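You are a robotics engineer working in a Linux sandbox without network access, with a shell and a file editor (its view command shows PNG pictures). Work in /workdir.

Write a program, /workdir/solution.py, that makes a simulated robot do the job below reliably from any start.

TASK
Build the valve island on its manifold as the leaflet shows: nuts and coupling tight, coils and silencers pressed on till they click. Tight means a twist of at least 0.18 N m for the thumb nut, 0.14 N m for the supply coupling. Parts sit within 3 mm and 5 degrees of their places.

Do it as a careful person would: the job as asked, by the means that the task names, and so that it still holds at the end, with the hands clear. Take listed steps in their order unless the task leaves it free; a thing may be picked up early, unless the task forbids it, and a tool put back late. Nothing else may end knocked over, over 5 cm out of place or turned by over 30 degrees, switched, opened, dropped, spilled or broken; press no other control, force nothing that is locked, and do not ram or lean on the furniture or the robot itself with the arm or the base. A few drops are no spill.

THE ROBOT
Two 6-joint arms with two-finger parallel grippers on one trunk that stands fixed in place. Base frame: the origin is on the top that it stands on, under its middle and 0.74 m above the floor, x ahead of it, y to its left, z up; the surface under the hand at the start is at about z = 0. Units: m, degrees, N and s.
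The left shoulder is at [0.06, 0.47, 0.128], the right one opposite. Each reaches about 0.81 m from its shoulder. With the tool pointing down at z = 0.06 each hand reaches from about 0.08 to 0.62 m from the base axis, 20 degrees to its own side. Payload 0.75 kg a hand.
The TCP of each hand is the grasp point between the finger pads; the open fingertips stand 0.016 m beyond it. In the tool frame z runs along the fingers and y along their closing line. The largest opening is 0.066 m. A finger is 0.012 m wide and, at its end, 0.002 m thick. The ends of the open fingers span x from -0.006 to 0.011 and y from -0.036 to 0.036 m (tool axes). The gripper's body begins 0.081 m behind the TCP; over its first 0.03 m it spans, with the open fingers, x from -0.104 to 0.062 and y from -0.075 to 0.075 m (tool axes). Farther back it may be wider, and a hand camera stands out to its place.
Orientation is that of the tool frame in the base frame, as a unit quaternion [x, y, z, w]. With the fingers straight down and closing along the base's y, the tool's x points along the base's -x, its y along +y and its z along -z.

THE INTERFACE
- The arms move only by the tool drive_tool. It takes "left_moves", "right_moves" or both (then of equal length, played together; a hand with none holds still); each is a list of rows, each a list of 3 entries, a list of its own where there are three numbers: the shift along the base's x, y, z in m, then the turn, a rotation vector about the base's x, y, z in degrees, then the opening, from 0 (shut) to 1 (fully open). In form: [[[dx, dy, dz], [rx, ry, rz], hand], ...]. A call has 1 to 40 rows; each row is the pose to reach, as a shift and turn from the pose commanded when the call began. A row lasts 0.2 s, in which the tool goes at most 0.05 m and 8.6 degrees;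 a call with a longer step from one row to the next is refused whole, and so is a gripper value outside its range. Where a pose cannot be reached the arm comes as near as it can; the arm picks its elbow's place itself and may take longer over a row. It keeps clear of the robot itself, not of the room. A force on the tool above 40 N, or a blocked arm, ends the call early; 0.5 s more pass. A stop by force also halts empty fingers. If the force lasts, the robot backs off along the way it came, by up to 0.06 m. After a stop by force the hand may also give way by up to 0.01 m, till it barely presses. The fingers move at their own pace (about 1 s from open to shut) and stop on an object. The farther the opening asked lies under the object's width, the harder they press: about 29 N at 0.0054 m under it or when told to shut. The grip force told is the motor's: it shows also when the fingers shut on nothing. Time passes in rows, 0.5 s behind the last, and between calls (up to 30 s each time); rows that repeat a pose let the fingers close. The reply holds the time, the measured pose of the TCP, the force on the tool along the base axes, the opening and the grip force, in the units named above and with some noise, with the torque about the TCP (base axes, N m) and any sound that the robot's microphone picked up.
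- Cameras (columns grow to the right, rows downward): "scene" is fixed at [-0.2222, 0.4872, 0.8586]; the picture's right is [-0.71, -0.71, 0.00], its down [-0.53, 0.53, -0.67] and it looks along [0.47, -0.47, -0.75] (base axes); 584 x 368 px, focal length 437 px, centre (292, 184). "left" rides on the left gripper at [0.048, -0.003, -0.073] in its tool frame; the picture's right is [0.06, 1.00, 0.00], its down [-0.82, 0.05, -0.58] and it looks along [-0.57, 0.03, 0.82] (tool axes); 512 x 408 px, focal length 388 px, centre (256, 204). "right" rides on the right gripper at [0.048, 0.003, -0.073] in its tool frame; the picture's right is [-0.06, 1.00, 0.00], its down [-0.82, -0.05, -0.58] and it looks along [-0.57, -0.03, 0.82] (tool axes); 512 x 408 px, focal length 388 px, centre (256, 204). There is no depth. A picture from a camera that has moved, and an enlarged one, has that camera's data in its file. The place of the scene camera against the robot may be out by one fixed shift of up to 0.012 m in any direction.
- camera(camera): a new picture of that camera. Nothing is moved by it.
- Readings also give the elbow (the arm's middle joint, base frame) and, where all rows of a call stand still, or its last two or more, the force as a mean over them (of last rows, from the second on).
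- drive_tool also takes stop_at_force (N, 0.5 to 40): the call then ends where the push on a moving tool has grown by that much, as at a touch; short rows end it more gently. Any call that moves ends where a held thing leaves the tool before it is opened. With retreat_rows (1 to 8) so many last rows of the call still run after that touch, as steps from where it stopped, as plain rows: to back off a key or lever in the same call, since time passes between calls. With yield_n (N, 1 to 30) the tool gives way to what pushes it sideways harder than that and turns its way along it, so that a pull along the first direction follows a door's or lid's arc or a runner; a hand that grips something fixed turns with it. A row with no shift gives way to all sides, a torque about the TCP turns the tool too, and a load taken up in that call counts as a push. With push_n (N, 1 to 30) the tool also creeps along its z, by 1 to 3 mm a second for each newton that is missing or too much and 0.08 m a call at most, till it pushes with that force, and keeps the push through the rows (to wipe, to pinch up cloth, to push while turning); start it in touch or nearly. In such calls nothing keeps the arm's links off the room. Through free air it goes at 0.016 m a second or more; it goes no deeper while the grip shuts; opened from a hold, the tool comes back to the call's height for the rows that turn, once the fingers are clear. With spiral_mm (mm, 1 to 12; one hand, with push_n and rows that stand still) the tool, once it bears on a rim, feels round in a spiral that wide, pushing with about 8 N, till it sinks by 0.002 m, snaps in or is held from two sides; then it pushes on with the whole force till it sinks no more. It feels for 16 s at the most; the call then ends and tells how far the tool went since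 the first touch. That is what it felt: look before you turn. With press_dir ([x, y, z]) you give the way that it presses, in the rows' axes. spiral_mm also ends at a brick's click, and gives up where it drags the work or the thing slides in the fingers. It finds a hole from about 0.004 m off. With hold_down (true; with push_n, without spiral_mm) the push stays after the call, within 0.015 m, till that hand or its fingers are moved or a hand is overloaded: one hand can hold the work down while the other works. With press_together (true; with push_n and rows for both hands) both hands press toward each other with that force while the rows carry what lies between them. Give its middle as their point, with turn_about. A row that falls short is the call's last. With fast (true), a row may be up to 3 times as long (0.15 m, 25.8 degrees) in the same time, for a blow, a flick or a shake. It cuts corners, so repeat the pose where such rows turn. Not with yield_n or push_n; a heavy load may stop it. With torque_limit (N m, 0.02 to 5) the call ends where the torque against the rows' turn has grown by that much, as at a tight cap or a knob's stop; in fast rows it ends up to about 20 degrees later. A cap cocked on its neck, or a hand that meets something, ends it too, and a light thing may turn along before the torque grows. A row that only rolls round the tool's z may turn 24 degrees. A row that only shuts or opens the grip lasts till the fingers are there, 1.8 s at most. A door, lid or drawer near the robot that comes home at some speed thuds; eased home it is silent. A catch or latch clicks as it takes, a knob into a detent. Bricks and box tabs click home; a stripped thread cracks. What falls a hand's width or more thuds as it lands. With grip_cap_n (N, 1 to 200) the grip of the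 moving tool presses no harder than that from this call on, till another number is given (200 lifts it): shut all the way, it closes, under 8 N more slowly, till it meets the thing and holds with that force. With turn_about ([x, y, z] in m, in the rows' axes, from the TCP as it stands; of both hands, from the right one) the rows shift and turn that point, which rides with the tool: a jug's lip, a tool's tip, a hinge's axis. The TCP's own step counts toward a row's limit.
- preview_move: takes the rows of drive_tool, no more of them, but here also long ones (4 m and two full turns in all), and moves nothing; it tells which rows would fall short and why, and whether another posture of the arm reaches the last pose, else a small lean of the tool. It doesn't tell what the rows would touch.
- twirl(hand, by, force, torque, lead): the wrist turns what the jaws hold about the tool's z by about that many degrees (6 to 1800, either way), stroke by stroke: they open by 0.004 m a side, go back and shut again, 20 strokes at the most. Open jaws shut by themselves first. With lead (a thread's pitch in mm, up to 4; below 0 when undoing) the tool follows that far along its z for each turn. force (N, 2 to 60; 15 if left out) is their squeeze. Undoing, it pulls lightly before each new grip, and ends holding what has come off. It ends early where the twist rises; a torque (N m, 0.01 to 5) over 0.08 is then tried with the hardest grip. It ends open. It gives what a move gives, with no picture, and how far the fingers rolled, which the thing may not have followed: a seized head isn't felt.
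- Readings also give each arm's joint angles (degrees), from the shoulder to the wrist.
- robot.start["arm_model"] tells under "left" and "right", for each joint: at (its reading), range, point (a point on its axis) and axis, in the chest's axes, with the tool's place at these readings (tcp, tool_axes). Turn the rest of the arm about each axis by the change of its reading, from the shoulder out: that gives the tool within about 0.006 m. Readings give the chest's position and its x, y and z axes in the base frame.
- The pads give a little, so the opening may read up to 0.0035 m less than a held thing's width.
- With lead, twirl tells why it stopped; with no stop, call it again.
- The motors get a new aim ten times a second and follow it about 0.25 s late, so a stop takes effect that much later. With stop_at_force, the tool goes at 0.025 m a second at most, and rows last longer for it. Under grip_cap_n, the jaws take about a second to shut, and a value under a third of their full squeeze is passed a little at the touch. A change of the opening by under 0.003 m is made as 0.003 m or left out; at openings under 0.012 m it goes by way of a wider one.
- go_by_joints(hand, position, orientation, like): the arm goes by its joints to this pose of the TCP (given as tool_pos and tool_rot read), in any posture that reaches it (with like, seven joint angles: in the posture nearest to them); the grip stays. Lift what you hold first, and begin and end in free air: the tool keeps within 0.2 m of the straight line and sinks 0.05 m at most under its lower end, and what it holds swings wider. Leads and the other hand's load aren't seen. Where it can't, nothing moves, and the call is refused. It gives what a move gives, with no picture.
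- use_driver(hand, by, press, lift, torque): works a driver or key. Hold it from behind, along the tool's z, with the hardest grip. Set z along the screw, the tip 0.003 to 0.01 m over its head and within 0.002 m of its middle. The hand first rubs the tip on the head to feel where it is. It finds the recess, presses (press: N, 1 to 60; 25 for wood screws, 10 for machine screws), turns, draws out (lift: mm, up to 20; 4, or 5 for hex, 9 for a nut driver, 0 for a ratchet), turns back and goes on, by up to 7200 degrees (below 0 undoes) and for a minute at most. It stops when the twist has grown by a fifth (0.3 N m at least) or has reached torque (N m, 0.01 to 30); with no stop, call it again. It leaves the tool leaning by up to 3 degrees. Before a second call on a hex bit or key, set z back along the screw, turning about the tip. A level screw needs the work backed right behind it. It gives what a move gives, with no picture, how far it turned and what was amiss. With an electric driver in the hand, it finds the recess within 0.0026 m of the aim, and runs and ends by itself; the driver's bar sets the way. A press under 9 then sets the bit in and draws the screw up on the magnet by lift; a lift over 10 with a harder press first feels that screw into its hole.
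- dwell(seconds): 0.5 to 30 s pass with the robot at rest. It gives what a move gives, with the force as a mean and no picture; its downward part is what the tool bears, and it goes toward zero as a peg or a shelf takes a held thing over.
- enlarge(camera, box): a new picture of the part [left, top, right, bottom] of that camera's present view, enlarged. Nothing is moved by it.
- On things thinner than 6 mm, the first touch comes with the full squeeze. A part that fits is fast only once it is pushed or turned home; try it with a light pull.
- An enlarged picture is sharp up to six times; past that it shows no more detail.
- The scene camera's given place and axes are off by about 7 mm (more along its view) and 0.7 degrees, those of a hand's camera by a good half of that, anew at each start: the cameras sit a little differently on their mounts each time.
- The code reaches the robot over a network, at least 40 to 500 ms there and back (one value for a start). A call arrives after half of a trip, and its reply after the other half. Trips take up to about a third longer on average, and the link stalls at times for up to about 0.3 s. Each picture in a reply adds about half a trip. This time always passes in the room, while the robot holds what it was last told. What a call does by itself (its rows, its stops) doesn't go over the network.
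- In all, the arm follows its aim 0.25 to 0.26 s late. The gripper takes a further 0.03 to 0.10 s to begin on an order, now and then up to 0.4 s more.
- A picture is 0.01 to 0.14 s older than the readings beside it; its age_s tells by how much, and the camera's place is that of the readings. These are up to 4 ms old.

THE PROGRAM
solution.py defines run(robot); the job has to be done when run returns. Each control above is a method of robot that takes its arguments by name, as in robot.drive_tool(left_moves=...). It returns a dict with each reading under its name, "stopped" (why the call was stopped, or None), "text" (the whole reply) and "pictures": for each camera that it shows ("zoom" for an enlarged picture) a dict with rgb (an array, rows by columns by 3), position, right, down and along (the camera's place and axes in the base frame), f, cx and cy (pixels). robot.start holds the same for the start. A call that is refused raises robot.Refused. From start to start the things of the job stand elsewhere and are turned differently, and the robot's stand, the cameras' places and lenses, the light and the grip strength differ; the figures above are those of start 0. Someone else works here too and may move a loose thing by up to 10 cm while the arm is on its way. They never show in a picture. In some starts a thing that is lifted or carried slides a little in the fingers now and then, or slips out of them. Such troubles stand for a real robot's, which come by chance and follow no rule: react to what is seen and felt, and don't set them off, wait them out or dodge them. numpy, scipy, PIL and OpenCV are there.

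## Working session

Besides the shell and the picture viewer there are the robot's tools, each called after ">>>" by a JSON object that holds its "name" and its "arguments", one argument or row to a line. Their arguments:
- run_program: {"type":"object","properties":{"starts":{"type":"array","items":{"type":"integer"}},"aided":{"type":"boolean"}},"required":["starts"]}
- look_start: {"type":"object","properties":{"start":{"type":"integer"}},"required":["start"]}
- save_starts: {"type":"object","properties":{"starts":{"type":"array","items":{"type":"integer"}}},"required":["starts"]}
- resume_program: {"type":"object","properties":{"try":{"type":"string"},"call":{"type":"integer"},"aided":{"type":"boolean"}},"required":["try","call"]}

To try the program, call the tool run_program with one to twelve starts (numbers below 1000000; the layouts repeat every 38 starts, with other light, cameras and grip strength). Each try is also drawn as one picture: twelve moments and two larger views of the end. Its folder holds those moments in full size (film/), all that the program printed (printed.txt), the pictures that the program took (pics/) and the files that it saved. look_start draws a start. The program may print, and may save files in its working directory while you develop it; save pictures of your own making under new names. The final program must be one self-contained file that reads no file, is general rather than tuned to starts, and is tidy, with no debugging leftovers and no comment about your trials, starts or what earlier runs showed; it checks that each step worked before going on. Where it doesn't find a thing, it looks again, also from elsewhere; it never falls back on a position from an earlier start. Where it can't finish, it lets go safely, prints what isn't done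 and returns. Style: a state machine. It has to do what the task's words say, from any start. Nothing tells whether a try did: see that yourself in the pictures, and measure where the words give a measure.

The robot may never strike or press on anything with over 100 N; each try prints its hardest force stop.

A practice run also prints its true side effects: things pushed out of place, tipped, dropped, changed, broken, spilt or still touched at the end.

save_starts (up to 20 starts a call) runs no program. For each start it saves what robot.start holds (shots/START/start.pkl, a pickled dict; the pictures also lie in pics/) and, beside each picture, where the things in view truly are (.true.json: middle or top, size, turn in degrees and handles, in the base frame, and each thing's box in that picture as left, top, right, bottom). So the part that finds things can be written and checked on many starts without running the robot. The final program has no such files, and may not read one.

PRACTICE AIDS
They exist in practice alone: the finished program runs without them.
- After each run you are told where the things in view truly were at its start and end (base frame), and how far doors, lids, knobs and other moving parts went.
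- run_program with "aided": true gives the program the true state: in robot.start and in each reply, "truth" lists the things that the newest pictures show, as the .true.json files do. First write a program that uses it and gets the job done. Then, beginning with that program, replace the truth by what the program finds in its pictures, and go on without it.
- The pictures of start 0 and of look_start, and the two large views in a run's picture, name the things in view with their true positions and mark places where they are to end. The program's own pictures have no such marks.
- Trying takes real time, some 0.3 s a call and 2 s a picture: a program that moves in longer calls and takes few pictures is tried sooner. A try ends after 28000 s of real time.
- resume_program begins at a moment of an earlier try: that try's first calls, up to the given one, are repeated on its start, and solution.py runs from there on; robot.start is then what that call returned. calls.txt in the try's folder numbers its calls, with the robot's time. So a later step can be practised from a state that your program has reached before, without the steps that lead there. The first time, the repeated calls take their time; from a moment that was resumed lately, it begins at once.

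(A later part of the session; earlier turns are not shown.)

View /workdir/dev/a.png

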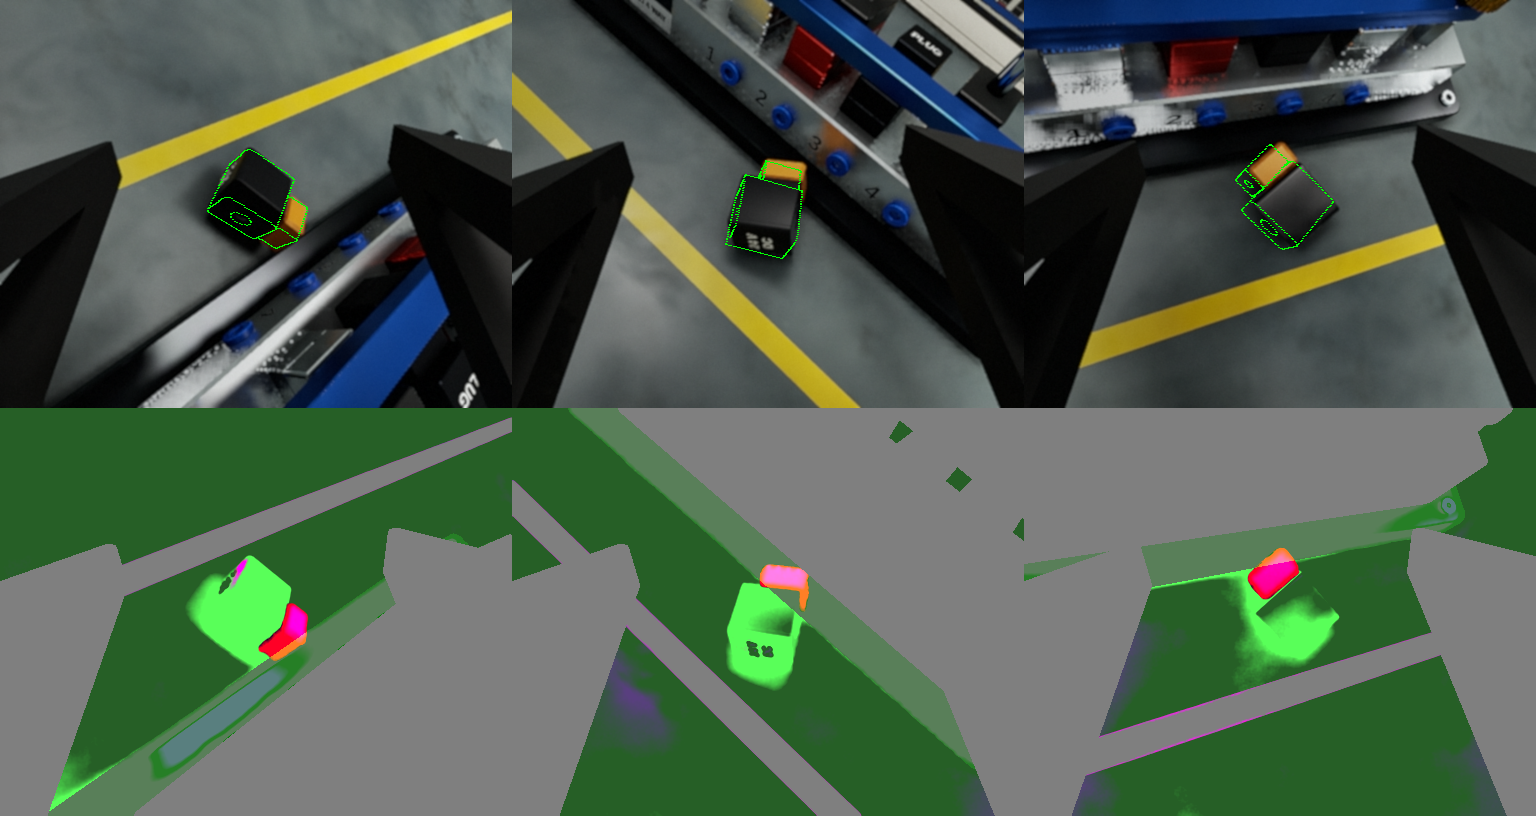

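>>> {"name": "run_program", "arguments": {
  "starts": [4,6,20,32,35,10],
  "aided": true
}}

```text
start 4: the program did not end by itself; ended at 124 s after 56 calls; force stops 0; side effects: none; picture: runs/031_start4/film.png
truly, at the start (base frame, m): silver air valve middle [0.333, 0.066, 0.03], turned -110.0 degrees; red air valve middle [0.166, -0.024, 0.03], turned -30.0 degrees; silver air valve middle [0.352, 0.287, 0.03], turned 100.0 degrees; blanking block middle [0.272, 0.149, 0.015], turned -22.0 degrees; clamp bar middle [0.052, 0.255, 0.005], turned 72.0 degrees; thumb nut middle [0.145, 0.162, 0.008], turned 160.0 degrees; thumb nut middle [0.154, -0.12, 0.008], turned 118.0 degrees; solenoid coil middle [0.239, -0.334, 0.014], turned -69.0 degrees; solenoid coil middle [0.407, -0.247, 0.014], turned 102.0 degrees; solenoid coil middle [0.232, -0.571, 0.014], turned -42.0 degrees; exhaust silencer middle [0.418, -0.068, 0.009], turned -129.0 degrees; exhaust silencer middle [0.201, -0.234, 0.009], turned 107.0 degrees; supply coupling middle [0.336, -0.431, 0.012], turned -78.0 degrees
truly, at the end (base frame, m): silver air valve middle [0.333, 0.066, 0.03], turned -110.0 degrees; red air valve middle [0.166, -0.024, 0.03], turned -30.0 degrees; silver air valve middle [0.352, 0.287, 0.03], turned 100.0 degrees; blanking block middle [0.272, 0.149, 0.015], turned -22.0 degrees; clamp bar middle [0.052, 0.255, 0.005], turned 72.0 degrees; thumb nut middle [0.145, 0.162, 0.008], turned 160.0 degrees; thumb nut middle [0.154, -0.12, 0.008], turned 118.0 degrees; solenoid coil middle [0.239, -0.334, 0.014], turned -69.0 degrees; solenoid coil middle [0.407, -0.247, 0.014], turned 102.0 degrees; solenoid coil middle [0.232,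 -0.571, 0.014], turned -42.0 degrees; exhaust silencer middle [0.418, -0.068, 0.009], turned -129.0 degrees; exhaust silencer middle [0.201, -0.234, 0.009], turned 107.0 degrees; supply coupling middle [0.336, -0.431, 0.012], turned -78.0 degrees; leaflet middle [0.615, -0.091, 0.133], turned -79.0 degrees

start 6: the program ran to its end; ended at 3185 s after 822 calls; force stops 0; side effects: vi blank was dropped, not set down; vi valve2 was dropped, not set down; vi valve1 was dropped, not set down; picture: runs/031_start6/film.png
truly, at the start (base frame, m): silver air valve middle [0.163, 0.124, 0.03], turned -180.0 degrees; red air valve middle [0.134, 0.224, 0.03], turned -25.0 degrees; silver air valve middle [0.11, 0.047, 0.03], turned -17.0 degrees; blanking block middle [0.303, 0.269, 0.015], turned 30.0 degrees; clamp bar middle [0.335, 0.466, 0.005], turned 108.0 degrees; thumb nut middle [0.389, 0.305, 0.008], turned -7.0 degrees; thumb nut middle [0.398, 0.136, 0.008], turned 0.0 degrees; solenoid coil middle [0.325, -0.2, 0.014], turned -112.0 degrees; solenoid coil middle [0.359, -0.255, 0.014], turned -67.0 degrees; solenoid coil middle [0.38, -0.022, 0.014], turned -148.0 degrees; exhaust silencer middle [0.078, -0.327, 0.009], turned -16.0 degrees; exhaust silencer middle [0.385, -0.16, 0.009], turned -2.0 degrees; supply coupling middle [0.159, -0.142, 0.012], turned 55.0 degrees; leaflet middle [0.57, -0.01, 0.133], turned -81.0 degrees
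truly, at the end (base frame, m): silver air valve middle [0.245, 0.087, 0.074], turned -89.0 degrees; red air valve middle [0.245, 0.049, 0.074], turned -90.0 degrees; silver air valve middle [0.17, 0.07, 0.019], turned 1.0 degrees; blanking block middle [0.228, 0.241, 0.012], turned -51.0 degrees; clamp bar middle [0.335, 0.466, 0.005], turned 108.0 degrees; thumb nut middle [0.389, 0.305, 0.008], turned -7.0 degrees; thumb nut middle [0.398, 0.136, 0.008], turned 0.0 degrees; solenoid coil middle [0.325, -0.2, 0.014], turned -112.0 degrees; solenoid coil middle [0.38, -0.022, 0.014], turned -148.0 degrees; exhaust silencer middle [0.078, -0.327, 0.009], turned -16.0 degrees
While in 'bring': let fall
While in 'bring': let fall
While in 'bring': let fall
Not done: blanking block on station 3, silver valve on station 4, clamp bar, thumb nut 1, thumb nut 2, coil on station 1, coil on station 2, coil on station 4, silencer 1, silencer 2, supply coupling

start 20: the program ran to its end; ended at 3781 s after 1388 calls; force stops 0; side effects: vi valve1 was dropped, not set down; vi bar was dropped, not set down; vi coil2 was dropped, not set down; vi valve0 was dropped, not set down; vi supply was dropped, not set down; picture: runs/031_start20/film.png
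truly, at the start (base frame, m): silver air valve middle [0.121, 0.343, 0.03], turned -139.0 degrees; red air valve middle [0.145, -0.062, 0.03], turned 38.0 degrees; silver air valve middle [0.346, 0.129, 0.03], turned 22.0 degrees; blanking block middle [0.178, 0.119, 0.015], turned 122.0 degrees; clamp bar middle [0.268, 0.205, 0.005], turned -89.0 degrees; thumb nut middle [0.4, -0.033, 0.008], turned 97.0 degrees; thumb nut middle [0.137, 0.243, 0.008], turned 151.0 degrees; solenoid coil middle [0.328, -0.175, 0.014], turned -28.0 degrees; solenoid coil middle [0.211, -0.362, 0.014], turned 11.0 degrees; solenoid coil middle [0.138, -0.172, 0.014], turned -117.0 degrees; exhaust silencer middle [0.355, -0.035, 0.009], turned -89.0 degrees; exhaust silencer middle [0.202, -0.546, 0.009], turned 14.0 degrees; supply coupling middle [0.378, -0.195, 0.012], turned 173.0 degrees; leaflet middle [0.559, -0.093, 0.133], turned -98.0 degrees
truly, at the end (base frame, m): red air valve middle [0.245, -0.101, 0.074], turned -90.0 degrees; silver air valve middle [0.245, -0.063, 0.074], turned -90.0 degrees; blanking block middle [0.245, -0.139, 0.059], turned -90.0 degrees; clamp bar middle [0.228, -0.12, 0.071], turned 90.0 degrees; thumb nut middle [0.227, -0.022, 0.084], turned 153.0 degrees; solenoid coil middle [0.263, -0.177, 0.092], turned -90.0 degrees; solenoid coil middle [0.263, -0.063, 0.092], turned -90.0 degrees; solenoid coil middle [0.262, -0.101, 0.092], turned -91.0 degrees; supply coupling middle [0.249, 0.02, 0.063], turned -133.0 degrees
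While in 'bring': let fall
While in 'relay': let fall
While in 'relay': let fall
While in 'bring': let fall
While in 'bring': let fall
While in 'bring': let fall
While in 'bring': let fall
While in 'relay': let fall
While in 'bring': let fall
While in 'relay': let fall
While in 'relay': let fall
The valve island is built.

start 32: the program ran to its end; ended at 5965 s after 1364 calls; force stops 0; side effects: vi coil1 was dropped, not set down; vi valve1 was dropped, not set down; vi bar was dropped, not set down; vi coil0 was dropped, not set down; picture: runs/031_start32/film.png
truly, at the start (base frame, m): silver air valve middle [0.42, 0.191, 0.03], turned 174.0 degrees; red air valve middle [0.2, 0.276, 0.03], turned -115.0 degrees; silver air valve middle [0.451, 0.294, 0.03], turned 132.0 degrees; blanking block middle [0.156, 0.381, 0.015], turned -89.0 degrees; clamp bar middle [0.497, 0.4, 0.005], turned -18.0 degrees; thumb nut middle [0.197, -0.007, 0.008], turned 117.0 degrees; thumb nut middle [0.337, 0.311, 0.008], turned 93.0 degrees; solenoid coil middle [0.108, -0.009, 0.014], turned 162.0 degrees; solenoid coil middle [0.305, -0.465, 0.014], turned 0.0 degrees; exhaust silencer middle [0.399, -0.199, 0.009], turned -60.0 degrees; exhaust silencer middle [0.442, 0.057, 0.009], turned -23.0 degrees; supply coupling middle [0.413, -0.097, 0.012], turned -61.0 degrees; leaflet middle [0.611, 0.021, 0.133], turned -98.0 degrees
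truly, at the end (base frame, m): silver air valve middle [0.295, 0.037, 0.074], turned -90.0 degrees; red air valve middle [0.295, -0.001, 0.074], turned -90.0 degrees; silver air valve middle [0.295, -0.077, 0.074], turned -90.0 degrees; blanking block middle [0.295, -0.039, 0.059], turned -90.0 degrees; clamp bar middle [0.278, -0.02, 0.071], turned -90.0 degrees; thumb nut middle [0.277, 0.078, 0.084], turned -59.0 degrees; thumb nut middle [0.277, -0.118, 0.083], turned -72.0 degrees; solenoid coil middle [0.312, -0.001, 0.092], turned -91.0 degrees; solenoid coil middle [0.312, -0.077, 0.092], turned -90.0 degrees; solenoid coil middle [0.312, 0.037, 0.092], turned -89.0 degrees; exhaust silencer middle [0.32, -0.118, 0.064], turned 21.0 degrees; supply coupling middle [0.413, -0.097, 0.012], turned -61.0 degrees
While in 'bring': let fall
While in 'relay': let fall
While in 'bring': let fall
While in 'bring': let fall
While in 'relay': let fall
While in 'bring': let fall
While in 'bring': let fall
While in 'relay': let fall
While in 'relay': let fall
While in 'relay': let fall
Not done: supply coupling

start 35: the program ran to its end; ended at 2724 s after 892 calls; force stops 0; side effects: none; picture: runs/031_start35/film.png
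truly, at the start (base frame, m): silver air valve middle [0.125, 0.593, 0.03], turned 118.0 degrees; red air valve middle [0.197, 0.505, 0.03], turned -150.0 degrees; silver air valve middle [0.417, 0.512, 0.03], turned -33.0 degrees; blanking block middle [0.241, 0.41, 0.015], turned -129.0 degrees; clamp bar middle [0.315, 0.485, 0.005], turned -93.0 degrees; thumb nut middle [0.572, 0.398, 0.008], turned 34.0 degrees; thumb nut middle [0.372, 0.438, 0.008], turned 80.0 degrees; solenoid coil middle [0.16, 0.132, 0.014], turned 9.0 degrees; solenoid coil middle [0.099, -0.059, 0.014], turned 164.0 degrees; solenoid coil middle [0.415, -0.09, 0.014], turned 39.0 degrees; leaflet middle [0.616, 0.101, 0.133], turned -80.0 degrees
truly, at the end (base frame, m): red air valve middle [0.295, 0.149, 0.074], turned -90.0 degrees; silver air valve middle [0.295, 0.187, 0.074], turned -90.0 degrees; clamp bar middle [0.277, 0.13, 0.071], turned 90.0 degrees; thumb nut middle [0.277, 0.228, 0.084], turned 173.0 degrees; solenoid coil middle [0.16, 0.132, 0.014], turned 9.0 degrees; solenoid coil middle [0.099, -0.059, 0.014], turned 164.0 degrees; solenoid coil middle [0.415, -0.09, 0.014], turned 39.0 degrees
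While in 'bring': let fall
While in 'bring': let fall
While in 'bring': let fall
Not done: thumb nut 2, coil on station 1, coil on station 2, coil on station 4, silencer 1, silencer 2, supply coupling

start 10: the program ran to its end; ended at 2365 s after 524 calls; force stops 0; side effects: none; picture: runs/031_start10/film.png
truly, at the start (base frame, m): silver air valve middle [0.351, 0.118, 0.03], turned -162.0 degrees; red air valve middle [0.424, 0.343, 0.03], turned -90.0 degrees; silver air valve middle [0.132, -0.031, 0.03], turned -37.0 degrees; blanking block middle [0.147, 0.269, 0.015], turned 107.0 degrees; clamp bar middle [0.419, 0.271, 0.005], turned 163.0 degrees; thumb nut middle [0.342, -0.055, 0.008], turned -135.0 degrees; thumb nut middle [0.063, 0.092, 0.008], turned -72.0 degrees; solenoid coil middle [0.169, -0.379, 0.014], turned -67.0 degrees; solenoid coil middle [0.135, -0.175, 0.014], turned 28.0 degrees; solenoid coil middle [0.434, -0.345, 0.014], turned -28.0 degrees; exhaust silencer middle [0.173, 0.047, 0.009], turned -114.0 degrees; exhaust silencer middle [0.137, -0.276, 0.009], turned -47.0 degrees; supply coupling middle [0.236, -0.314, 0.012], turned 129.0 degrees; leaflet middle [0.523, -0.038, 0.133], turned -102.0 degrees
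truly, at the end (base frame, m): silver air valve middle [0.245, -0.077, 0.074], turned -90.0 degrees; red air valve middle [0.245, -0.001, 0.074], turned -90.0 degrees; silver air valve middle [0.245, 0.037, 0.074], turned -90.0 degrees; blanking block middle [0.245, -0.039, 0.059], turned -90.0 degrees; clamp bar middle [0.416, 0.257, 0.008], turned 164.0 degrees; thumb nut middle [0.342, -0.055, 0.008], turned -135.0 degrees; thumb nut middle [0.063, 0.092, 0.008], turned -72.0 degrees; solenoid coil middle [0.169, -0.379, 0.014], turned -67.0 degrees; solenoid coil middle [0.135, -0.175, 0.014], turned 28.0 degrees; solenoid coil middle [0.434, -0.345, 0.014], turned -28.0 degrees; exhaust silencer middle [0.173, 0.047, 0.009], turned -114.0 degrees; exhaust silencer middle [0.137, -0.276, 0.009], turned -47.0 degrees; supply coupling middle [0.236, -0.314, 0.012], turned 129.0 degrees
While in 'relay': let fall
While in 'bring': let fall
While in 'bring': let fall
Not done: clamp bar, thumb nut 1, thumb nut 2, coil on station 1, coil on station 2, coil on station 4, silencer 1, silencer 2, supply coupling
```

```bash
cd /workdir; ls; tail -n 30 dev/mon.txt; ls runs | tail -20; wc -l src/*
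```

```text
build.sh
dev
pics
runs
shots
solution.py
src
start0
18:49:40 3888 11.09 786628 7.6 python3.13 778616 9.3 python3.13 771516 8.8 python3.13 
18:54:00 3902 10.41 778080 6.9 python3.13 769868 8.8 python3.13 762944 8.4 python3.13 
18:58:09 3899 9.56 779432 6.9 python3.13 776276 8.6 python3.13 768000 8.3 python3.13 
19:02:16 3900 9.49 781656 6.9 python3.13 773024 8.5 python3.13 766800 8.2 python3.13 
19:06:28 3354 3.06 794636 7.3 python3.13 618792 8.9 python3.13 594808 8.6 python3.13 
19:10:28 3130 2.06 630496 9.4 python3.13 604344 7.6 python3.13 601976 8.9 python3.13 
19:14:28 3216 1.60 642836 9.3 python3.13 607520 10.4 python3.13 607500 8.2 python3.13 
19:18:28 3249 1.81 645596 9.0 python3.13 637332 15.3 python3.13 613316 9.3 python3.13 
19:22:28 3234 2.42 665056 11.7 python3.13 617224 10.8 python3.13 613320 10.5 python3.13 
19:26:29 3245 2.34 665056 13.9 python3.13 617224 12.6 python3.13 613324 11.2 python3.13 
19:30:29 3255 1.78 665056 15.1 python3.13 619360 13.6 python3.13 613328 11.7 python3.13 
19:34:29 2686 1.69 665056 16.7 python3.13 620292 12.8 python3.13 610592 20.1 python3.13 
19:38:29 2697 1.74 665060 17.4 python3.13 624260 13.9 python3.13 610592 21.3 python3.13 
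19:42:29 2699 2.54 665060 18.6 python3.13 626104 14.5 python3.13 610596 22.2 python3.13 
19:46:29 2704 2.55 665060 19.4 python3.13 629444 15.0 python3.13 610596 23.2 python3.13 
19:50:29 2713 2.05 665060 20.1 python3.13 633724 15.5 python3.13 610596 23.9 python3.13 
19:54:29 2069 1.24 635864 15.8 python3.13 610596 24.5 python3.13 535248 11.9 python3.13 
19:58:29 2066 2.00 635864 16.8 python3.13 610596 25.0 python3.13 535248 12.5 python3.13 
20:02:29 2092 2.15 660216 17.9 python3.13 611260 25.7 python3.13 539756 12.8 python3.13 
20:06:29 1500 1.00 660216 19.0 python3.13 541384 12.5 python3.13 18216 0.2 process_api 
20:10:29 1466 0.78 647488 19.5 python3.13 541384 13.5 python3.13 17028 0.2 process_api 
20:14:30 974 0.74 648968 14.3 python3.13 15740 0.6 python3.13 15560 0.3 process_api 
20:18:30 955 0.58 624488 15.1 python3.13 15740 0.6 python3.13 15584 0.3 process_api 
20:22:30 957 1.38 624492 15.9 python3.13 15740 0.6 python3.13 15252 0.3 process_api 
20:26:30 865 0.76 541388 16.5 python3.13 15740 0.6 python3.13 15600 0.3 process_api 
20:30:30 959 0.81 644076 17.3 python3.13 15740 0.6 python3.13 15564 0.3 process_api 
20:34:30 910 0.80 600012 17.8 python3.13 15740 0.6 python3.13 15264 0.3 process_api 
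20:38:30 962 0.73 653868 18.5 python3.13 15740 0.6 python3.13 15576 0.3 process_api 
20:42:30 942 0.94 634284 18.9 python3.13 15740 0.6 python3.13 15564 0.3 process_api 
20:46:30 321 0.19 15740 0.6 python3.13 15204 0.3 process_api 6624 0.0 python3.13 
022_start0
023_start0
024_start0
025_start0
026_start0
027_start0
028_start0
028_start1
028_start2
028_start4
028_start6
028_start7
029_start4
030_start6
031_start10
031_start20
031_start32
031_start35
031_start4
031_start6
    83 src/a_geom.py
   160 src/b_shape.py
   177 src/c_fit.py
    76 src/d_chain.py
   206 src/e_arm.py
   145 src/f_things.py
    69 src/f_zkinds.py
    85 src/g_calib.py
   106 src/h_map.py
   166 src/i_parts.py
   148 src/j_plan.py
    81 src/k_scene.py
   210 src/l_look.py
    90 src/m_moves.py
   158 src/n_hand.py
   203 src/o_fit.py
   213 src/p_job.py
  2376 total
```

```bash
cd /workdir; head -n 12 dev/mon.txt; pkill -f mon.sh; free -m; cat build.sh; cat dev/shim.py; cat src/a_geom.py src/b_shape.py src/c_fit.py
```

```text
18:30:36 362 0.88 19572 0.5 python3.13 14068 0.2 process_api 5212 0.0 bash 
18:35:24 3367 17.18 682940 9.5 python3.13 677468 7.7 python3.13 669180 8.4 python3.13 
18:41:19 3897 8.31 786268 10.8 python3.13 775728 11.9 python3.13 771412 11.2 python3.13 
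18:45:29 3900 10.08 788572 8.4 python3.13 779760 10.3 python3.13 773016 9.6 python3.13 
18:49:40 3888 11.09 786628 7.6 python3.13 778616 9.3 python3.13 771516 8.8 python3.13 
18:54:00 3902 10.41 778080 6.9 python3.13 769868 8.8 python3.13 762944 8.4 python3.13 
18:58:09 3899 9.56 779432 6.9 python3.13 776276 8.6 python3.13 768000 8.3 python3.13 
19:02:16 3900 9.49 781656 6.9 python3.13 773024 8.5 python3.13 766800 8.2 python3.13 
19:06:28 3354 3.06 794636 7.3 python3.13 618792 8.9 python3.13 594808 8.6 python3.13 
19:10:28 3130 2.06 630496 9.4 python3.13 604344 7.6 python3.13 601976 8.9 python3.13 
19:14:28 3216 1.60 642836 9.3 python3.13 607520 10.4 python3.13 607500 8.2 python3.13 
19:18:28 3249 1.81 645596 9.0 python3.13 637332 15.3 python3.13 613316 9.3 python3.13 
               total        used        free      shared  buff/cache   available
Mem:            3984         326        3707          13         149        3658
Swap:              0           0           0
#!/bin/bash
# usage: build.sh [experiment file] [snapshot.pkl] -> development build
cd /workdir
{ cat $(ls src/*.py) $1
  if [ -n "$2" ]; then python3 -c "
import base64,zlib;print('import base64,zlib,pickle\nSNAP=pickle.loads(zlib.decompress(base64.b64decode(%r)))'%base64.b64encode(zlib.compress(open('$2','rb').read())))"; else echo "SNAP=None"; fi
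  cat dev/shim.py; } > solution.py
python3 -c "import ast;ast.parse(open('solution.py').read())"


import pickle, time, traceback
class LogRobot:
    def __init__(s,robot):
        s._r=robot; s.Refused=robot.Refused; s.start=robot.start; s._log=[]; s._last={}; s._rec('start',{},robot.start,0); s._notes=open('notes.txt','w')
    def _rec(s,name,kw,r,dt):
        e={k:v for k,v in r.items() if k!='pictures'}
        e['pictures']={c:{k:v for k,v in p.items() if k!='rgb'} for c,p in r.get('pictures',{}).items()}
        s._last.update({h:np.array(r[h+'_tool_pos']) for h in('left','right') if h+'_tool_pos' in r})
        s._log.append(dict(name=name,kw=kw,r=e,dt=dt,extra=[]))
    def __getattr__(s,name):
        f=getattr(s._r,name)
        def call(**kw):
            t=time.time(); r=f(**kw); s._rec(name,kw,r,time.time()-t); return r
        return call
    def _save(s):
        pickle.dump(s._log,open('log.pkl','wb')); s._notes.flush()
LOG=[None]
def _fmt(x):
    if isinstance(x,(float,np.floating)): return '%.2f'%x
    if isinstance(x,(list,tuple)): return '('+' '.join(_fmt(y) for y in x)+')'
    if isinstance(x,np.ndarray): return '['+' '.join(_fmt(y) for y in x)+']'
    return str(x)
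def note(*a):
    print(len(LOG[0]._log)-1+BASE[0],*[_fmt(x) for x in a],file=LOG[0]._notes)
def keep(tag,**d): LOG[0]._log[-1]['extra'].append((tag,d))
BASE=[0]
_KINDS={k.name:k for k in SMALL_KINDS+[BAR]}
def snapshot(eyes,tag=''):
    sc=eyes.scene; cal=sc.calibration
    d=dict(call=len(LOG[0]._log)-1+BASE[0],busy=eyes.busy and eyes.busy.name,manifold=cal.manifold,leaflet=sc.leaflet,tape=sc.tape,
      arms={a.name:{k:v for k,v in vars(a).items() if k not in('robot','chain','reply')} for a in sc.arms},
      chains={a.name:vars(a.chain) for a in sc.arms},
      fs={a.name:v for a,v in cal.finger_sightings.items()},sight=[(s[0].name,)+s[1:] for s in cal.sightings],
      seats=[{k:(v and 1 if k=="waits_for" else v) for k,v in vars(s).items() if k!="kind"} for s in sc.seats],
      loose=[dict(vars(p),kind=p.kind.name,barred=set()) for p in sc.loose])
    pickle.dump(d,open('snap_%d.pkl'%d['call'],'wb')); note('SNAP',tag); LOG[0]._save()
def restore(robot,d):
    arms=[]
    for n,v in d['arms'].items():
        a=Arm.__new__(Arm); vars(a).update(v); a.robot=robot; a.chain=Chain.__new__(Chain); vars(a.chain).update(d['chains'][n]); a.chain.range[4,0]=10; arms.append(a)
    A={a.name:a for a in arms}; sc=Scene(arms); cal=sc.calibration
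    cal.manifold=d['manifold']; sc.leaflet=d['leaflet']; sc.tape=d.get('tape'); cal.finger_sightings={A[n]:v for n,v in d['fs'].items()}; cal.sightings=[(A[s[0]],)+s[1:] for s in d['sight']]
    for s,v in zip(sc.seats,d['seats']): vars(s).update({k:x for k,x in v.items() if k not in('local','entry','name')})
    for s in sc.seats: s.attempts=0
    sc.seats[5].waits_for=None if d["seats"][5].get("waits_for",1) is None else sc.seats[6]
    for v in d['loose']:
        p=Part(_KINDS[v['kind']],v['T']); vars(p).update({k:x for k,x in v.items() if k!='kind'}); sc.loose.append(p)
    BASE[0]=d['call']
    if LOG[0]: LOG[0]._log[0]['base']=d['call']
    return sc,A.get(d['busy'])
NAMES={'silver air valve':'silver valve','red air valve':'red valve','solenoid coil':'coil','exhaust silencer':'silencer'}
def truth_note(kind,high=0.045):
    for t in LOG[0]._log[-1]['r'].get('truth',[]):
        if NAMES.get(t['name'],t['name'])==kind.name and t['centre'][2]>high and min(norm(np.array(t['centre'][:2])-LOG[0]._last[h][:2]) for h in LOG[0]._last)<0.09+(high==0): note('   TRUE',np.array(t['centre'])*1000,t['yaw'],t['tilt'])
def true_part(kind,place):
    ts=[t for t in LOG[0]._log[-1]['r'].get('truth',[]) if t['name']!='leaflet']
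    if not ts: return ''
    t=min(ts,key=lambda t:norm(np.array(t['centre'][:2])*1000-place))
    return 'TRUE %s d%.0f z%.0f yaw%.0f tilt%.0f'%(NAMES.get(t['name'],t['name'])[:6],norm(np.array(t['centre'][:2])*1000-place),t['centre'][2]*1000,t['yaw'],t['tilt'])
def resumed(robot):
    job=Job.__new__(Job); job.robot=robot; job.scene,busy=restore(robot,SNAP); job.eyes=Eyes(job.scene); job.eyes.busy=busy
    job.seat=job.move=job.hand=job.last_place=None; job.fallen=set(); job.surveys=1; job.troubles=0
    for a in job.scene.arms: a.clicked=False
    return job
if SNAP and 'EXPERIMENT' not in globals():
    def run(robot):
        job=resumed(robot); job.run(job.choose)
_run=run
def run(robot):
    LOG[0]=r=LogRobot(robot)
    try: _run(r)
    except Exception:
        print(traceback.format_exc()[-1200:])
    finally: r._save()
from functools import lru_cache

import cv2
import numpy as np
from scipy.ndimage import maximum_filter, median_filter
from scipy.optimize import least_squares
from scipy.spatial.transform import Rotation

# ---------------------------------------------------------------------------------------------
# Poses: 4 x 4 matrices. All lengths are in mm, all angles in degrees.
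# ---------------------------------------------------------------------------------------------

X, Y, Z = np.eye(3)
RAD = np.pi / 180


def pose(place=(0, 0, 0), turn=(0, 0, 0)):
    """A pose from a place and a rotation vector (or a rotation matrix)."""
    T = np.eye(4)
    turn = np.asarray(turn, float)
    T[:3, :3] = turn if turn.ndim == 2 else cv2.Rodrigues(turn * RAD)[0]
    T[:3, 3] = place
    return T


def shift(x=0.0, y=0.0, z=0.0):
    return pose((x, y, z))


def spin(axis, angle):
    return pose(turn=np.asarray(axis) * angle)


def inv(T):
    return pose(-T[:3, :3].T @ T[:3, 3], T[:3, :3].T)


def apply(T, points):
    """Points moved by a pose, or by each of an array of poses."""
    offset = T[:3, 3] if T.ndim == 2 else T[..., None, :3, 3]
    return np.asarray(points, float) @ np.swapaxes(T[..., :3, :3], -1, -2) + offset


def turn_of(T):
    return Rotation.from_matrix(T[:3, :3]).as_rotvec(degrees=True)


def twist_of(T):
    return np.r_[T[:3, 3], turn_of(T)]


def from_twist(v):
    return pose(v[:3], v[3:6])


def heading(T, axis=0):
    return np.degrees(np.arctan2(T[1, axis], T[0, axis]))


def wrap(angle, period=360):
    return (angle + period / 2) % period - period / 2


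def ramp(value, zero, one):
    return np.clip((value - zero) / (one - zero), 0, 1)


def norm(v):
    return float(np.linalg.norm(v))


def unit(v):
    return v / (np.linalg.norm(v, axis=-1, keepdims=True) + 1e-12)


def angle_between(a, b):
    return float(np.degrees(np.arccos(np.clip(unit(a) @ unit(b), -1, 1))))


def adjoint(T):
    """Turns a twist in T's own frame into the same motion's twist in the outer frame."""
    R = T[:3, :3]
    return np.block([[R, np.cross(T[:3, 3], R.T).T * RAD], [np.zeros((3, 3)), R]])


# ---------------------------------------------------------------------------------------------
# Shapes: points along the edges of a thing, and convex hulls that hide what is behind them.
# ---------------------------------------------------------------------------------------------

# A surface's look: weights of R, G and B that are higher on it than beside it; and whether
# that sign can be trusted (mirroring metal may be lighter or darker than what is around it).
LOOKS = {
    "black": (-0.33, -0.34, -0.33, 1),
    "white": (0.33, 0.34, 0.33, 1),
    "brass": (0.25, 0.0, -0.95, 1),
    "amber": (0.7, 0.0, -0.7, 1),
    "bore": (-0.7, -0.3, 0.0, 1),
    "blue": (-0.8, -0.2, 0.5, 1),
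    "red": (0.6, -0.8, 0.0, 1),
    "metal": (0.33, 0.34, 0.33, 0),
}


def circle(radius, sides=32, phase=0.0):
    a = np.arange(sides) * 2 * np.pi / sides + phase * RAD
    return radius * np.c_[np.cos(a), np.sin(a)]


def rounded(x0, x1, y0, y1, radius=0.0):
    """Outline of a rectangle, counter-clockwise, with rounded corners."""
    corners = [(x1 - radius, y1 - radius), (x0 + radius, y1 - radius),
               (x0 + radius, y0 + radius), (x1 - radius, y0 + radius)]
    if not radius:
        return np.array(corners, float)
    a = np.linspace(0, np.pi / 2, 6)
    return np.vstack([c + radius * np.c_[np.cos(a + k * np.pi / 2), np.sin(a + k * np.pi / 2)]
                      for k, c in enumerate(corners)])


class Shape:
    """Edge points, each with its tangent, its two faces' normals, its outward way and its look."""

    FIELDS = ("point", "tangent", "face_a", "face_b", "out", "look", "length", "rim", "crease")

    def __init__(self, spacing=1.0):
        self.spacing = spacing
        self.rows = []
        self.spots = []
        self.hulls = []

    def edge(self, p, q, face_a, face_b, out, look, rim, crease):
        if rim or crease:
            count = self.pieces(norm(q - p))
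            for s in (np.arange(count) + 0.5) / count:
                self.rows.append((p + s * (q - p), unit(q - p), face_a, face_b, out, LOOKS[look],
                                  norm(q - p) / count, rim, crease))

    def pieces(self, length):
        return max(1, round(length / self.spacing))

    def loft(self, rings, look, at=np.eye(4), rim=1.0, crease=0.3, foot=1.0):
        """A solid through rings of (outline, height). The weights tell how well its edges show:
        rim against the background, crease between two of its faces, foot for its lowest ring."""
        V = np.array([apply(at, np.c_[outline, np.full(len(outline), z)]) for outline, z in rings])
        nxt = np.roll(V, -1, axis=1)
        up = at[:3, 2]
        N = unit(np.cross(nxt[1:] - V[:-1], V[1:] - nxt[:-1]))
        caps = np.broadcast_to(up, (1,) + N.shape[1:])
        bands = np.concatenate([-caps, N, caps])
        for k in range(len(V)):
            for i in range(V.shape[1]):
                pairs = [(V[k, i], nxt[k, i], bands[k, i], bands[k + 1, i], foot if k == 0 else 1)]
                if k < len(N):
                    pairs.append((V[k, i], V[k + 1, i], N[k, i - 1], N[k, i], 1))
                for p, q, a, b, weight in pairs:
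                    self.edge(p, q, a, b, unit(a + b), look, rim * weight, crease * weight * (a @ b < 0.87))
        for k in range(len(N)):
            if rings[k + 1][1] > rings[k][1]:
                normals = np.vstack([N[k], -up, up])
                self.hull(normals, np.vstack([V[k], V[k + 1]]))
        layers = np.concatenate([V[:1].mean(1, keepdims=True) + 0 * V[:1], V, V[-1:].mean(1, keepdims=True) + 0 * V[:1]])
        for low, high, normals in zip(layers, layers[1:], bands):
            for a, b, c, d, normal in zip(low, np.roll(low, -1, 0), high, np.roll(high, -1, 0), normals):
                self.face(a, b, c, d, normal, look)
        return self

    def face(self, a, b, c, d, normal, look):
        """Spots on the face between the edges a-b and c-d, each with the area it stands for."""
        across, along = (int(max(norm(p), norm(q)) / (5 * self.spacing)) + 1 for p, q in ((b - a, d - c), (c - a, d - b)))
        for s in (np.arange(across) + 0.5) / across:
            for t in (np.arange(along) + 0.5) / along:
                low, high = a + s * (b - a), c + s * (d - c)
                area = norm(np.cross((1 - t) * (b - a) + t * (d - c), high - low)) / (across * along)
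                self.spots.append((*(low + t * (high - low)), *normal, area, list(LOOKS).index(look)))

    def hull(self, normals, corners):
        middle = (corners.max(0) + corners.min(0)) / 2
        self.hulls.append((normals, (corners @ normals.T).max(0), middle,
                           np.linalg.norm(corners - middle, axis=1).max(), corners))

    def prism(self, outline, z0, z1, look, **options):
        return self.loft([(outline, z0), (outline, z1)], look, **options)

    def lathe(self, profile, look, sides=24, **options):
        return self.loft([(circle(r, sides), z) for r, z in profile], look, **options)

    def patch(self, outline, z, look, at=np.eye(4), weight=1.0):
        """A hole or mark on a face that looks along z."""
        V = apply(at, np.c_[outline, np.full(len(outline), z)])
        up = at[:3, 2]
        for p, q in zip(V, np.roll(V, -1, axis=0)):
            self.edge(p, q, up, up, unit(np.cross(q - p, up)), look, 0, weight)
        return self

    def band(self, outline, z, look, at=np.eye(4), weight=1.0):
        """The line round a solid below which it has this look."""
        V = apply(at, np.c_[outline, np.full(len(outline), z)])
        up = at[:3, 2]
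        for p, q in zip(V, np.roll(V, -1, axis=0)):
            side = unit(np.cross(q - p, up))
            self.edge(p, q, side, side, up, look, 0, weight)
        return self

    def done(self):
        for name, column in zip(self.FIELDS, zip(*self.rows)):
            setattr(self, name, np.array(column, float))
        self.corners = np.vstack([h[4] for h in self.hulls])
        self.middle = (self.corners.max(0) + self.corners.min(0)) / 2
        self.radius = np.linalg.norm(self.corners - self.middle, axis=1).max()
        self.spots = np.array(self.spots)
        points = np.vstack([self.corners, self.point, self.spots[:, :3]])
        self.probes = points[np.unique(np.round(points / (3 * self.spacing)), axis=0, return_index=True)[1]]
        return self

    def hides(self, eye, points, margin):
        """Which points (in the shape's frame) the shape, grown by margin, hides from the eye."""
        hidden = np.zeros(len(points), bool)
        rays = points - eye
        ways = unit(rays)
        for normals, offsets, middle, radius, _ in self.hulls:
            to = middle - eye
            near = np.flatnonzero((to @ to - (ways @ to) ** 2 < (radius + abs(margin)) ** 2) & ~hidden)
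            if len(near):
                rate = rays[near] @ normals.T
                rate[np.abs(rate) < 1e-9] = 1e-9
                t = (offsets + margin - normals @ eye) / rate
                enter = np.where(rate < 0, t, 0).max(1)
                leave = np.where(rate > 0, t, 1).min(1)
                hidden[near] = np.maximum(enter, 0) < np.minimum(leave, 1)
        return hidden


def joined(pieces):
    """One shape out of (shape, pose) pieces."""
    whole = Shape()
    for shape, T in pieces:
        R = T[:3, :3].T
        whole.rows += zip(apply(T, shape.point), shape.tangent @ R, shape.face_a @ R, shape.face_b @ R, shape.out @ R,
                          shape.look, shape.length, shape.rim, shape.crease)
        whole.spots += list(np.c_[apply(T, shape.spots[:, :3]), shape.spots[:, 3:6] @ R, shape.spots[:, 6:]])
        for normals, _, _, _, corners in shape.hulls:
            whole.hull(normals @ R, apply(T, corners))
    return whole.done()


# ---------------------------------------------------------------------------------------------
# Pictures, and fitting a shape's pose to the edges in them.
# ---------------------------------------------------------------------------------------------

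class View:
    """A picture with its camera's pose (x right, y down, z along) in some frame."""

    def __init__(self, picture, camera):
        self.rgb = np.asarray(picture["rgb"])
        self.f = float(picture["f"])
        self.centre = np.array([picture["cx"], picture["cy"]], float) - 0.5
        self.size = np.array(self.rgb.shape[1::-1])
        self.camera = camera
        level = np.percentile(self.rgb[::4, ::4].mean(2), 70)
        self.gain = 120 / np.clip(level, 60, 160)
        self.blurs = {}

    def blurred(self, sigma):
        if sigma not in self.blurs:
            self.blurs[sigma] = cv2.GaussianBlur(self.rgb.astype(np.float32) * self.gain, (0, 0), sigma)
        return self.blurs[sigma]

    def project(self, points):
        """Pixels and depths of points."""
        c = apply(inv(self.camera), points)
        depth = c[..., 2]
        return self.centre + self.f * c[..., :2] / np.maximum(depth, 1)[..., None], depth

    def inside(self, pixels, border=0):
        return np.all((pixels >= border) & (pixels <= self.size - 1 - border), axis=-1)

    def rays(self, pixels):
        d = (np.asarray(pixels, float) - self.centre) / self.f
        return np.concatenate([d, np.ones_like(d[..., :1])], -1) @ self.camera[:3, :3].T

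    def on_level(self, pixels, z):
        """Where the rays through these pixels meet the level z."""
        d = self.rays(pixels)
        eye = self.camera[:3, 3]
        return eye + d * ((z - eye[2]) / np.minimum(d[..., 2], -1e-3))[..., None]

    def sample(self, pixels, sigma):
        flat = pixels.astype(np.float32).reshape(len(pixels), -1, 2)
        values = cv2.remap(self.blurred(sigma), flat, None, cv2.INTER_LINEAR, borderMode=cv2.BORDER_REPLICATE)
        return values.reshape(pixels.shape[:-1] + (3,))


class Contour:
    """The edge points of a shape at a pose that a view should show."""

    def __init__(self, shape, T, view, blockers=(), most=700):
        eye = apply(inv(T), view.camera[:3, 3])
        to_eye = unit(eye - shape.point)
        a, b = (np.einsum("ij,ij->i", to_eye, n) for n in (shape.face_a, shape.face_b))
        is_rim = (a > 0) != (b > 0)
        weight = np.where(is_rim, shape.rim, shape.crease * (np.minimum(a, b) > 0.1))
        index = np.flatnonzero(weight > 0)
        pixels, depth = view.project(apply(T, shape.point[index]))
        index = index[view.inside(pixels, 3) & (depth > 20)]
        index = index[~shape.hides(eye, shape.point[index], -0.12)]
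        for other, other_pose, margin in blockers:
            back = inv(other_pose)
            index = index[~other.hides(apply(back, view.camera[:3, 3]), apply(back @ T, shape.point[index]), margin)]
        thinning = max(1.0, len(index) / most)
        index = index[(np.arange(0, len(index) - 0.5, thinning)).astype(int)]
        self.index, self.view = index, view
        self.point = shape.point[index]
        self.pixels, depth = view.project(apply(T, self.point))
        along = (view.project(apply(T, self.point + 0.1 * shape.tangent[index]))[0] - self.pixels) / 0.1
        out = view.project(apply(T, self.point + 0.1 * shape.out[index]))[0] - self.pixels
        self.along = unit(along)
        self.normal = self.along[:, ::-1] * [1, -1]
        self.normal *= np.where(np.einsum("ij,ij->i", self.normal, out) < 0, -1, 1)[:, None]
        self.scale = view.f / depth
        # How many independent pieces of edge each point stands for.
        self.weight = weight[index] * np.minimum(shape.length[index] * thinning * np.linalg.norm(along, axis=1) / 5, 1.5)
        self.look = shape.look[index].copy()
        plain = ~is_rim[index] & (np.einsum("ij,ij->i", shape.face_a[index], shape.face_b[index]) < 0.99)
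        self.look[plain] = LOOKS["metal"]

    def response(self, pixels, sigma):
        """How much like its edge the picture is (0 to 1) at pixels, an array (point, place, 2)."""
        step = self.normal[:, None] * sigma
        drop = self.view.sample(pixels - step, sigma) - self.view.sample(pixels + step, sigma)
        value = np.einsum("ijk,ik->ij", drop, self.look[:, :3])
        value = np.where(self.look[:, 3:] > 0, np.maximum(value, 0), np.abs(value))
        return value / (value + 14)

    def peaks(self, reach, count=3):
        """The strongest edges within reach (mm) along each normal: offsets (pixels) and strengths."""
        span = float(np.clip(reach * np.median(self.scale), 2.5, 60))
        sigma = 1.0 if span < 12 else 1.6 if span < 30 else 2.5
        s = np.arange(-span - sigma, span + 1.01 * sigma, sigma / 2)
        line = self.pixels[:, None] + s[:, None] * self.normal[:, None]
        r = self.response(line, sigma)
        raw = r / (1 - r)
        left, mid, right = raw[:, :-2], raw[:, 1:-1], raw[:, 2:]
        strength = np.where((mid > left) & (mid >= right), r[:, 1:-1], 0)
        fine = (right - left) / (2 * np.maximum(2 * mid - left - right, 1e-6))
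        offsets = s[1:-1] + np.clip(fine, -0.5, 0.5) * sigma / 2
        best = np.argsort(-strength, axis=1)[:, :count]
        return np.take_along_axis(offsets, best, 1), np.take_along_axis(strength, best, 1)

    def jacobian(self, T):
        """Pixels along the normals for a twist of the shape in its own frame."""
        to_camera = inv(self.view.camera) @ T
        c = apply(to_camera, self.point)
        across = np.einsum("ij,ij->i", self.normal, c[:, :2]) / c[:, 2]
        g = (np.c_[self.normal, -across] * (self.view.f / c[:, 2:])) @ to_camera[:3, :3]
        return np.c_[g, np.cross(self.point, g) * RAD]

    def moved(self, T):
        return np.einsum("ij,ij->i", self.view.project(apply(T, self.point))[0] - self.pixels, self.normal)


def match(offsets, strengths, at, width):
    """Each point's likely edge and how sure that is, when it now lies at `at` along its normal."""
    gap = offsets - at[:, None]
    w = strengths ** 2 * np.exp(-0.5 * (gap / width[:, None]) ** 2)
    total = w.sum(1)
    return (w * gap).sum(1) / (total + 1e-9), total / (total + 0.06)


class Fit:
    """A fitted pose, its information matrix (for twists in its own frame) and the share of its
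    edges that the pictures bear out."""

    def __init__(self, T, information, quality, amount):
        self.T, self.information, self.quality, self.amount = T, information, quality, amount


def belief(spread):
    """The information matrix for these standard deviations of a twist."""
    return np.diag(1 / np.asarray(spread, float) ** 2)


def fit(shape, T, views, prior, blockers=(), reaches=(2.5, 1.2, 0.6), start=None):
    """Moves the shape onto the edges in the views. T is expected, with the information `prior`."""
    expected = T
    T = T if start is None else start
    result = Fit(T, np.zeros((6, 6)), 0.0, 0.0)
    for reach in reaches:
        contours = [c for c in (Contour(shape, T, view, blockers) for view in views) if len(c.index) > 3]
        if not contours:
            break
        edges = [c.peaks(reach) for c in contours]
        for narrowing in (0.6, 0.45, 0.33, 0.25, 0.25):
            H, g, found, total = np.zeros((6, 6)), np.zeros(6), 0.0, 0.0
            for c, (offsets, strengths) in zip(contours, edges):
                width = np.maximum(narrowing * reach * c.scale, 0.8)
                gap, sure = match(offsets, strengths, c.moved(T), width)
                J = c.jacobian(T)
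                w = c.weight * sure / (1 + (0.12 * c.scale) ** 2)
                H += (J.T * w) @ J
                g += (J.T * w) @ gap
                found += c.weight @ sure
                total += c.weight.sum()
            T = T @ from_twist(np.linalg.solve(H + prior, g + prior @ twist_of(inv(T) @ expected)))
        result = Fit(T, H, found / total, found)
    return result


def search(shape, T, view, blockers, span, step):
    """Slides the shape across the view, keeping its height: the best pose, and how well it shows."""
    c = Contour(shape, T, view, blockers, most=200)
    if len(c.index) < 10:
        return T, 0.0
    scale = np.median(c.scale)
    offsets = np.arange(-span, span + step / 2, step) * scale
    shifts = np.array(np.meshgrid(offsets, offsets)).reshape(2, -1).T
    response = c.response(c.pixels[:, None] + shifts, max(1.0, round(1.2 * step * scale) / 2))
    scores = (c.weight * np.where(c.look[:, 3] > 0, 1, 0.5)) @ (response - 0.2)
    middle = apply(T, c.point.mean(0))
    place = view.on_level(view.project(middle)[0] + shifts[np.argmax(scores)], middle[2])
    return pose(place - middle) @ T, scores.max()
```

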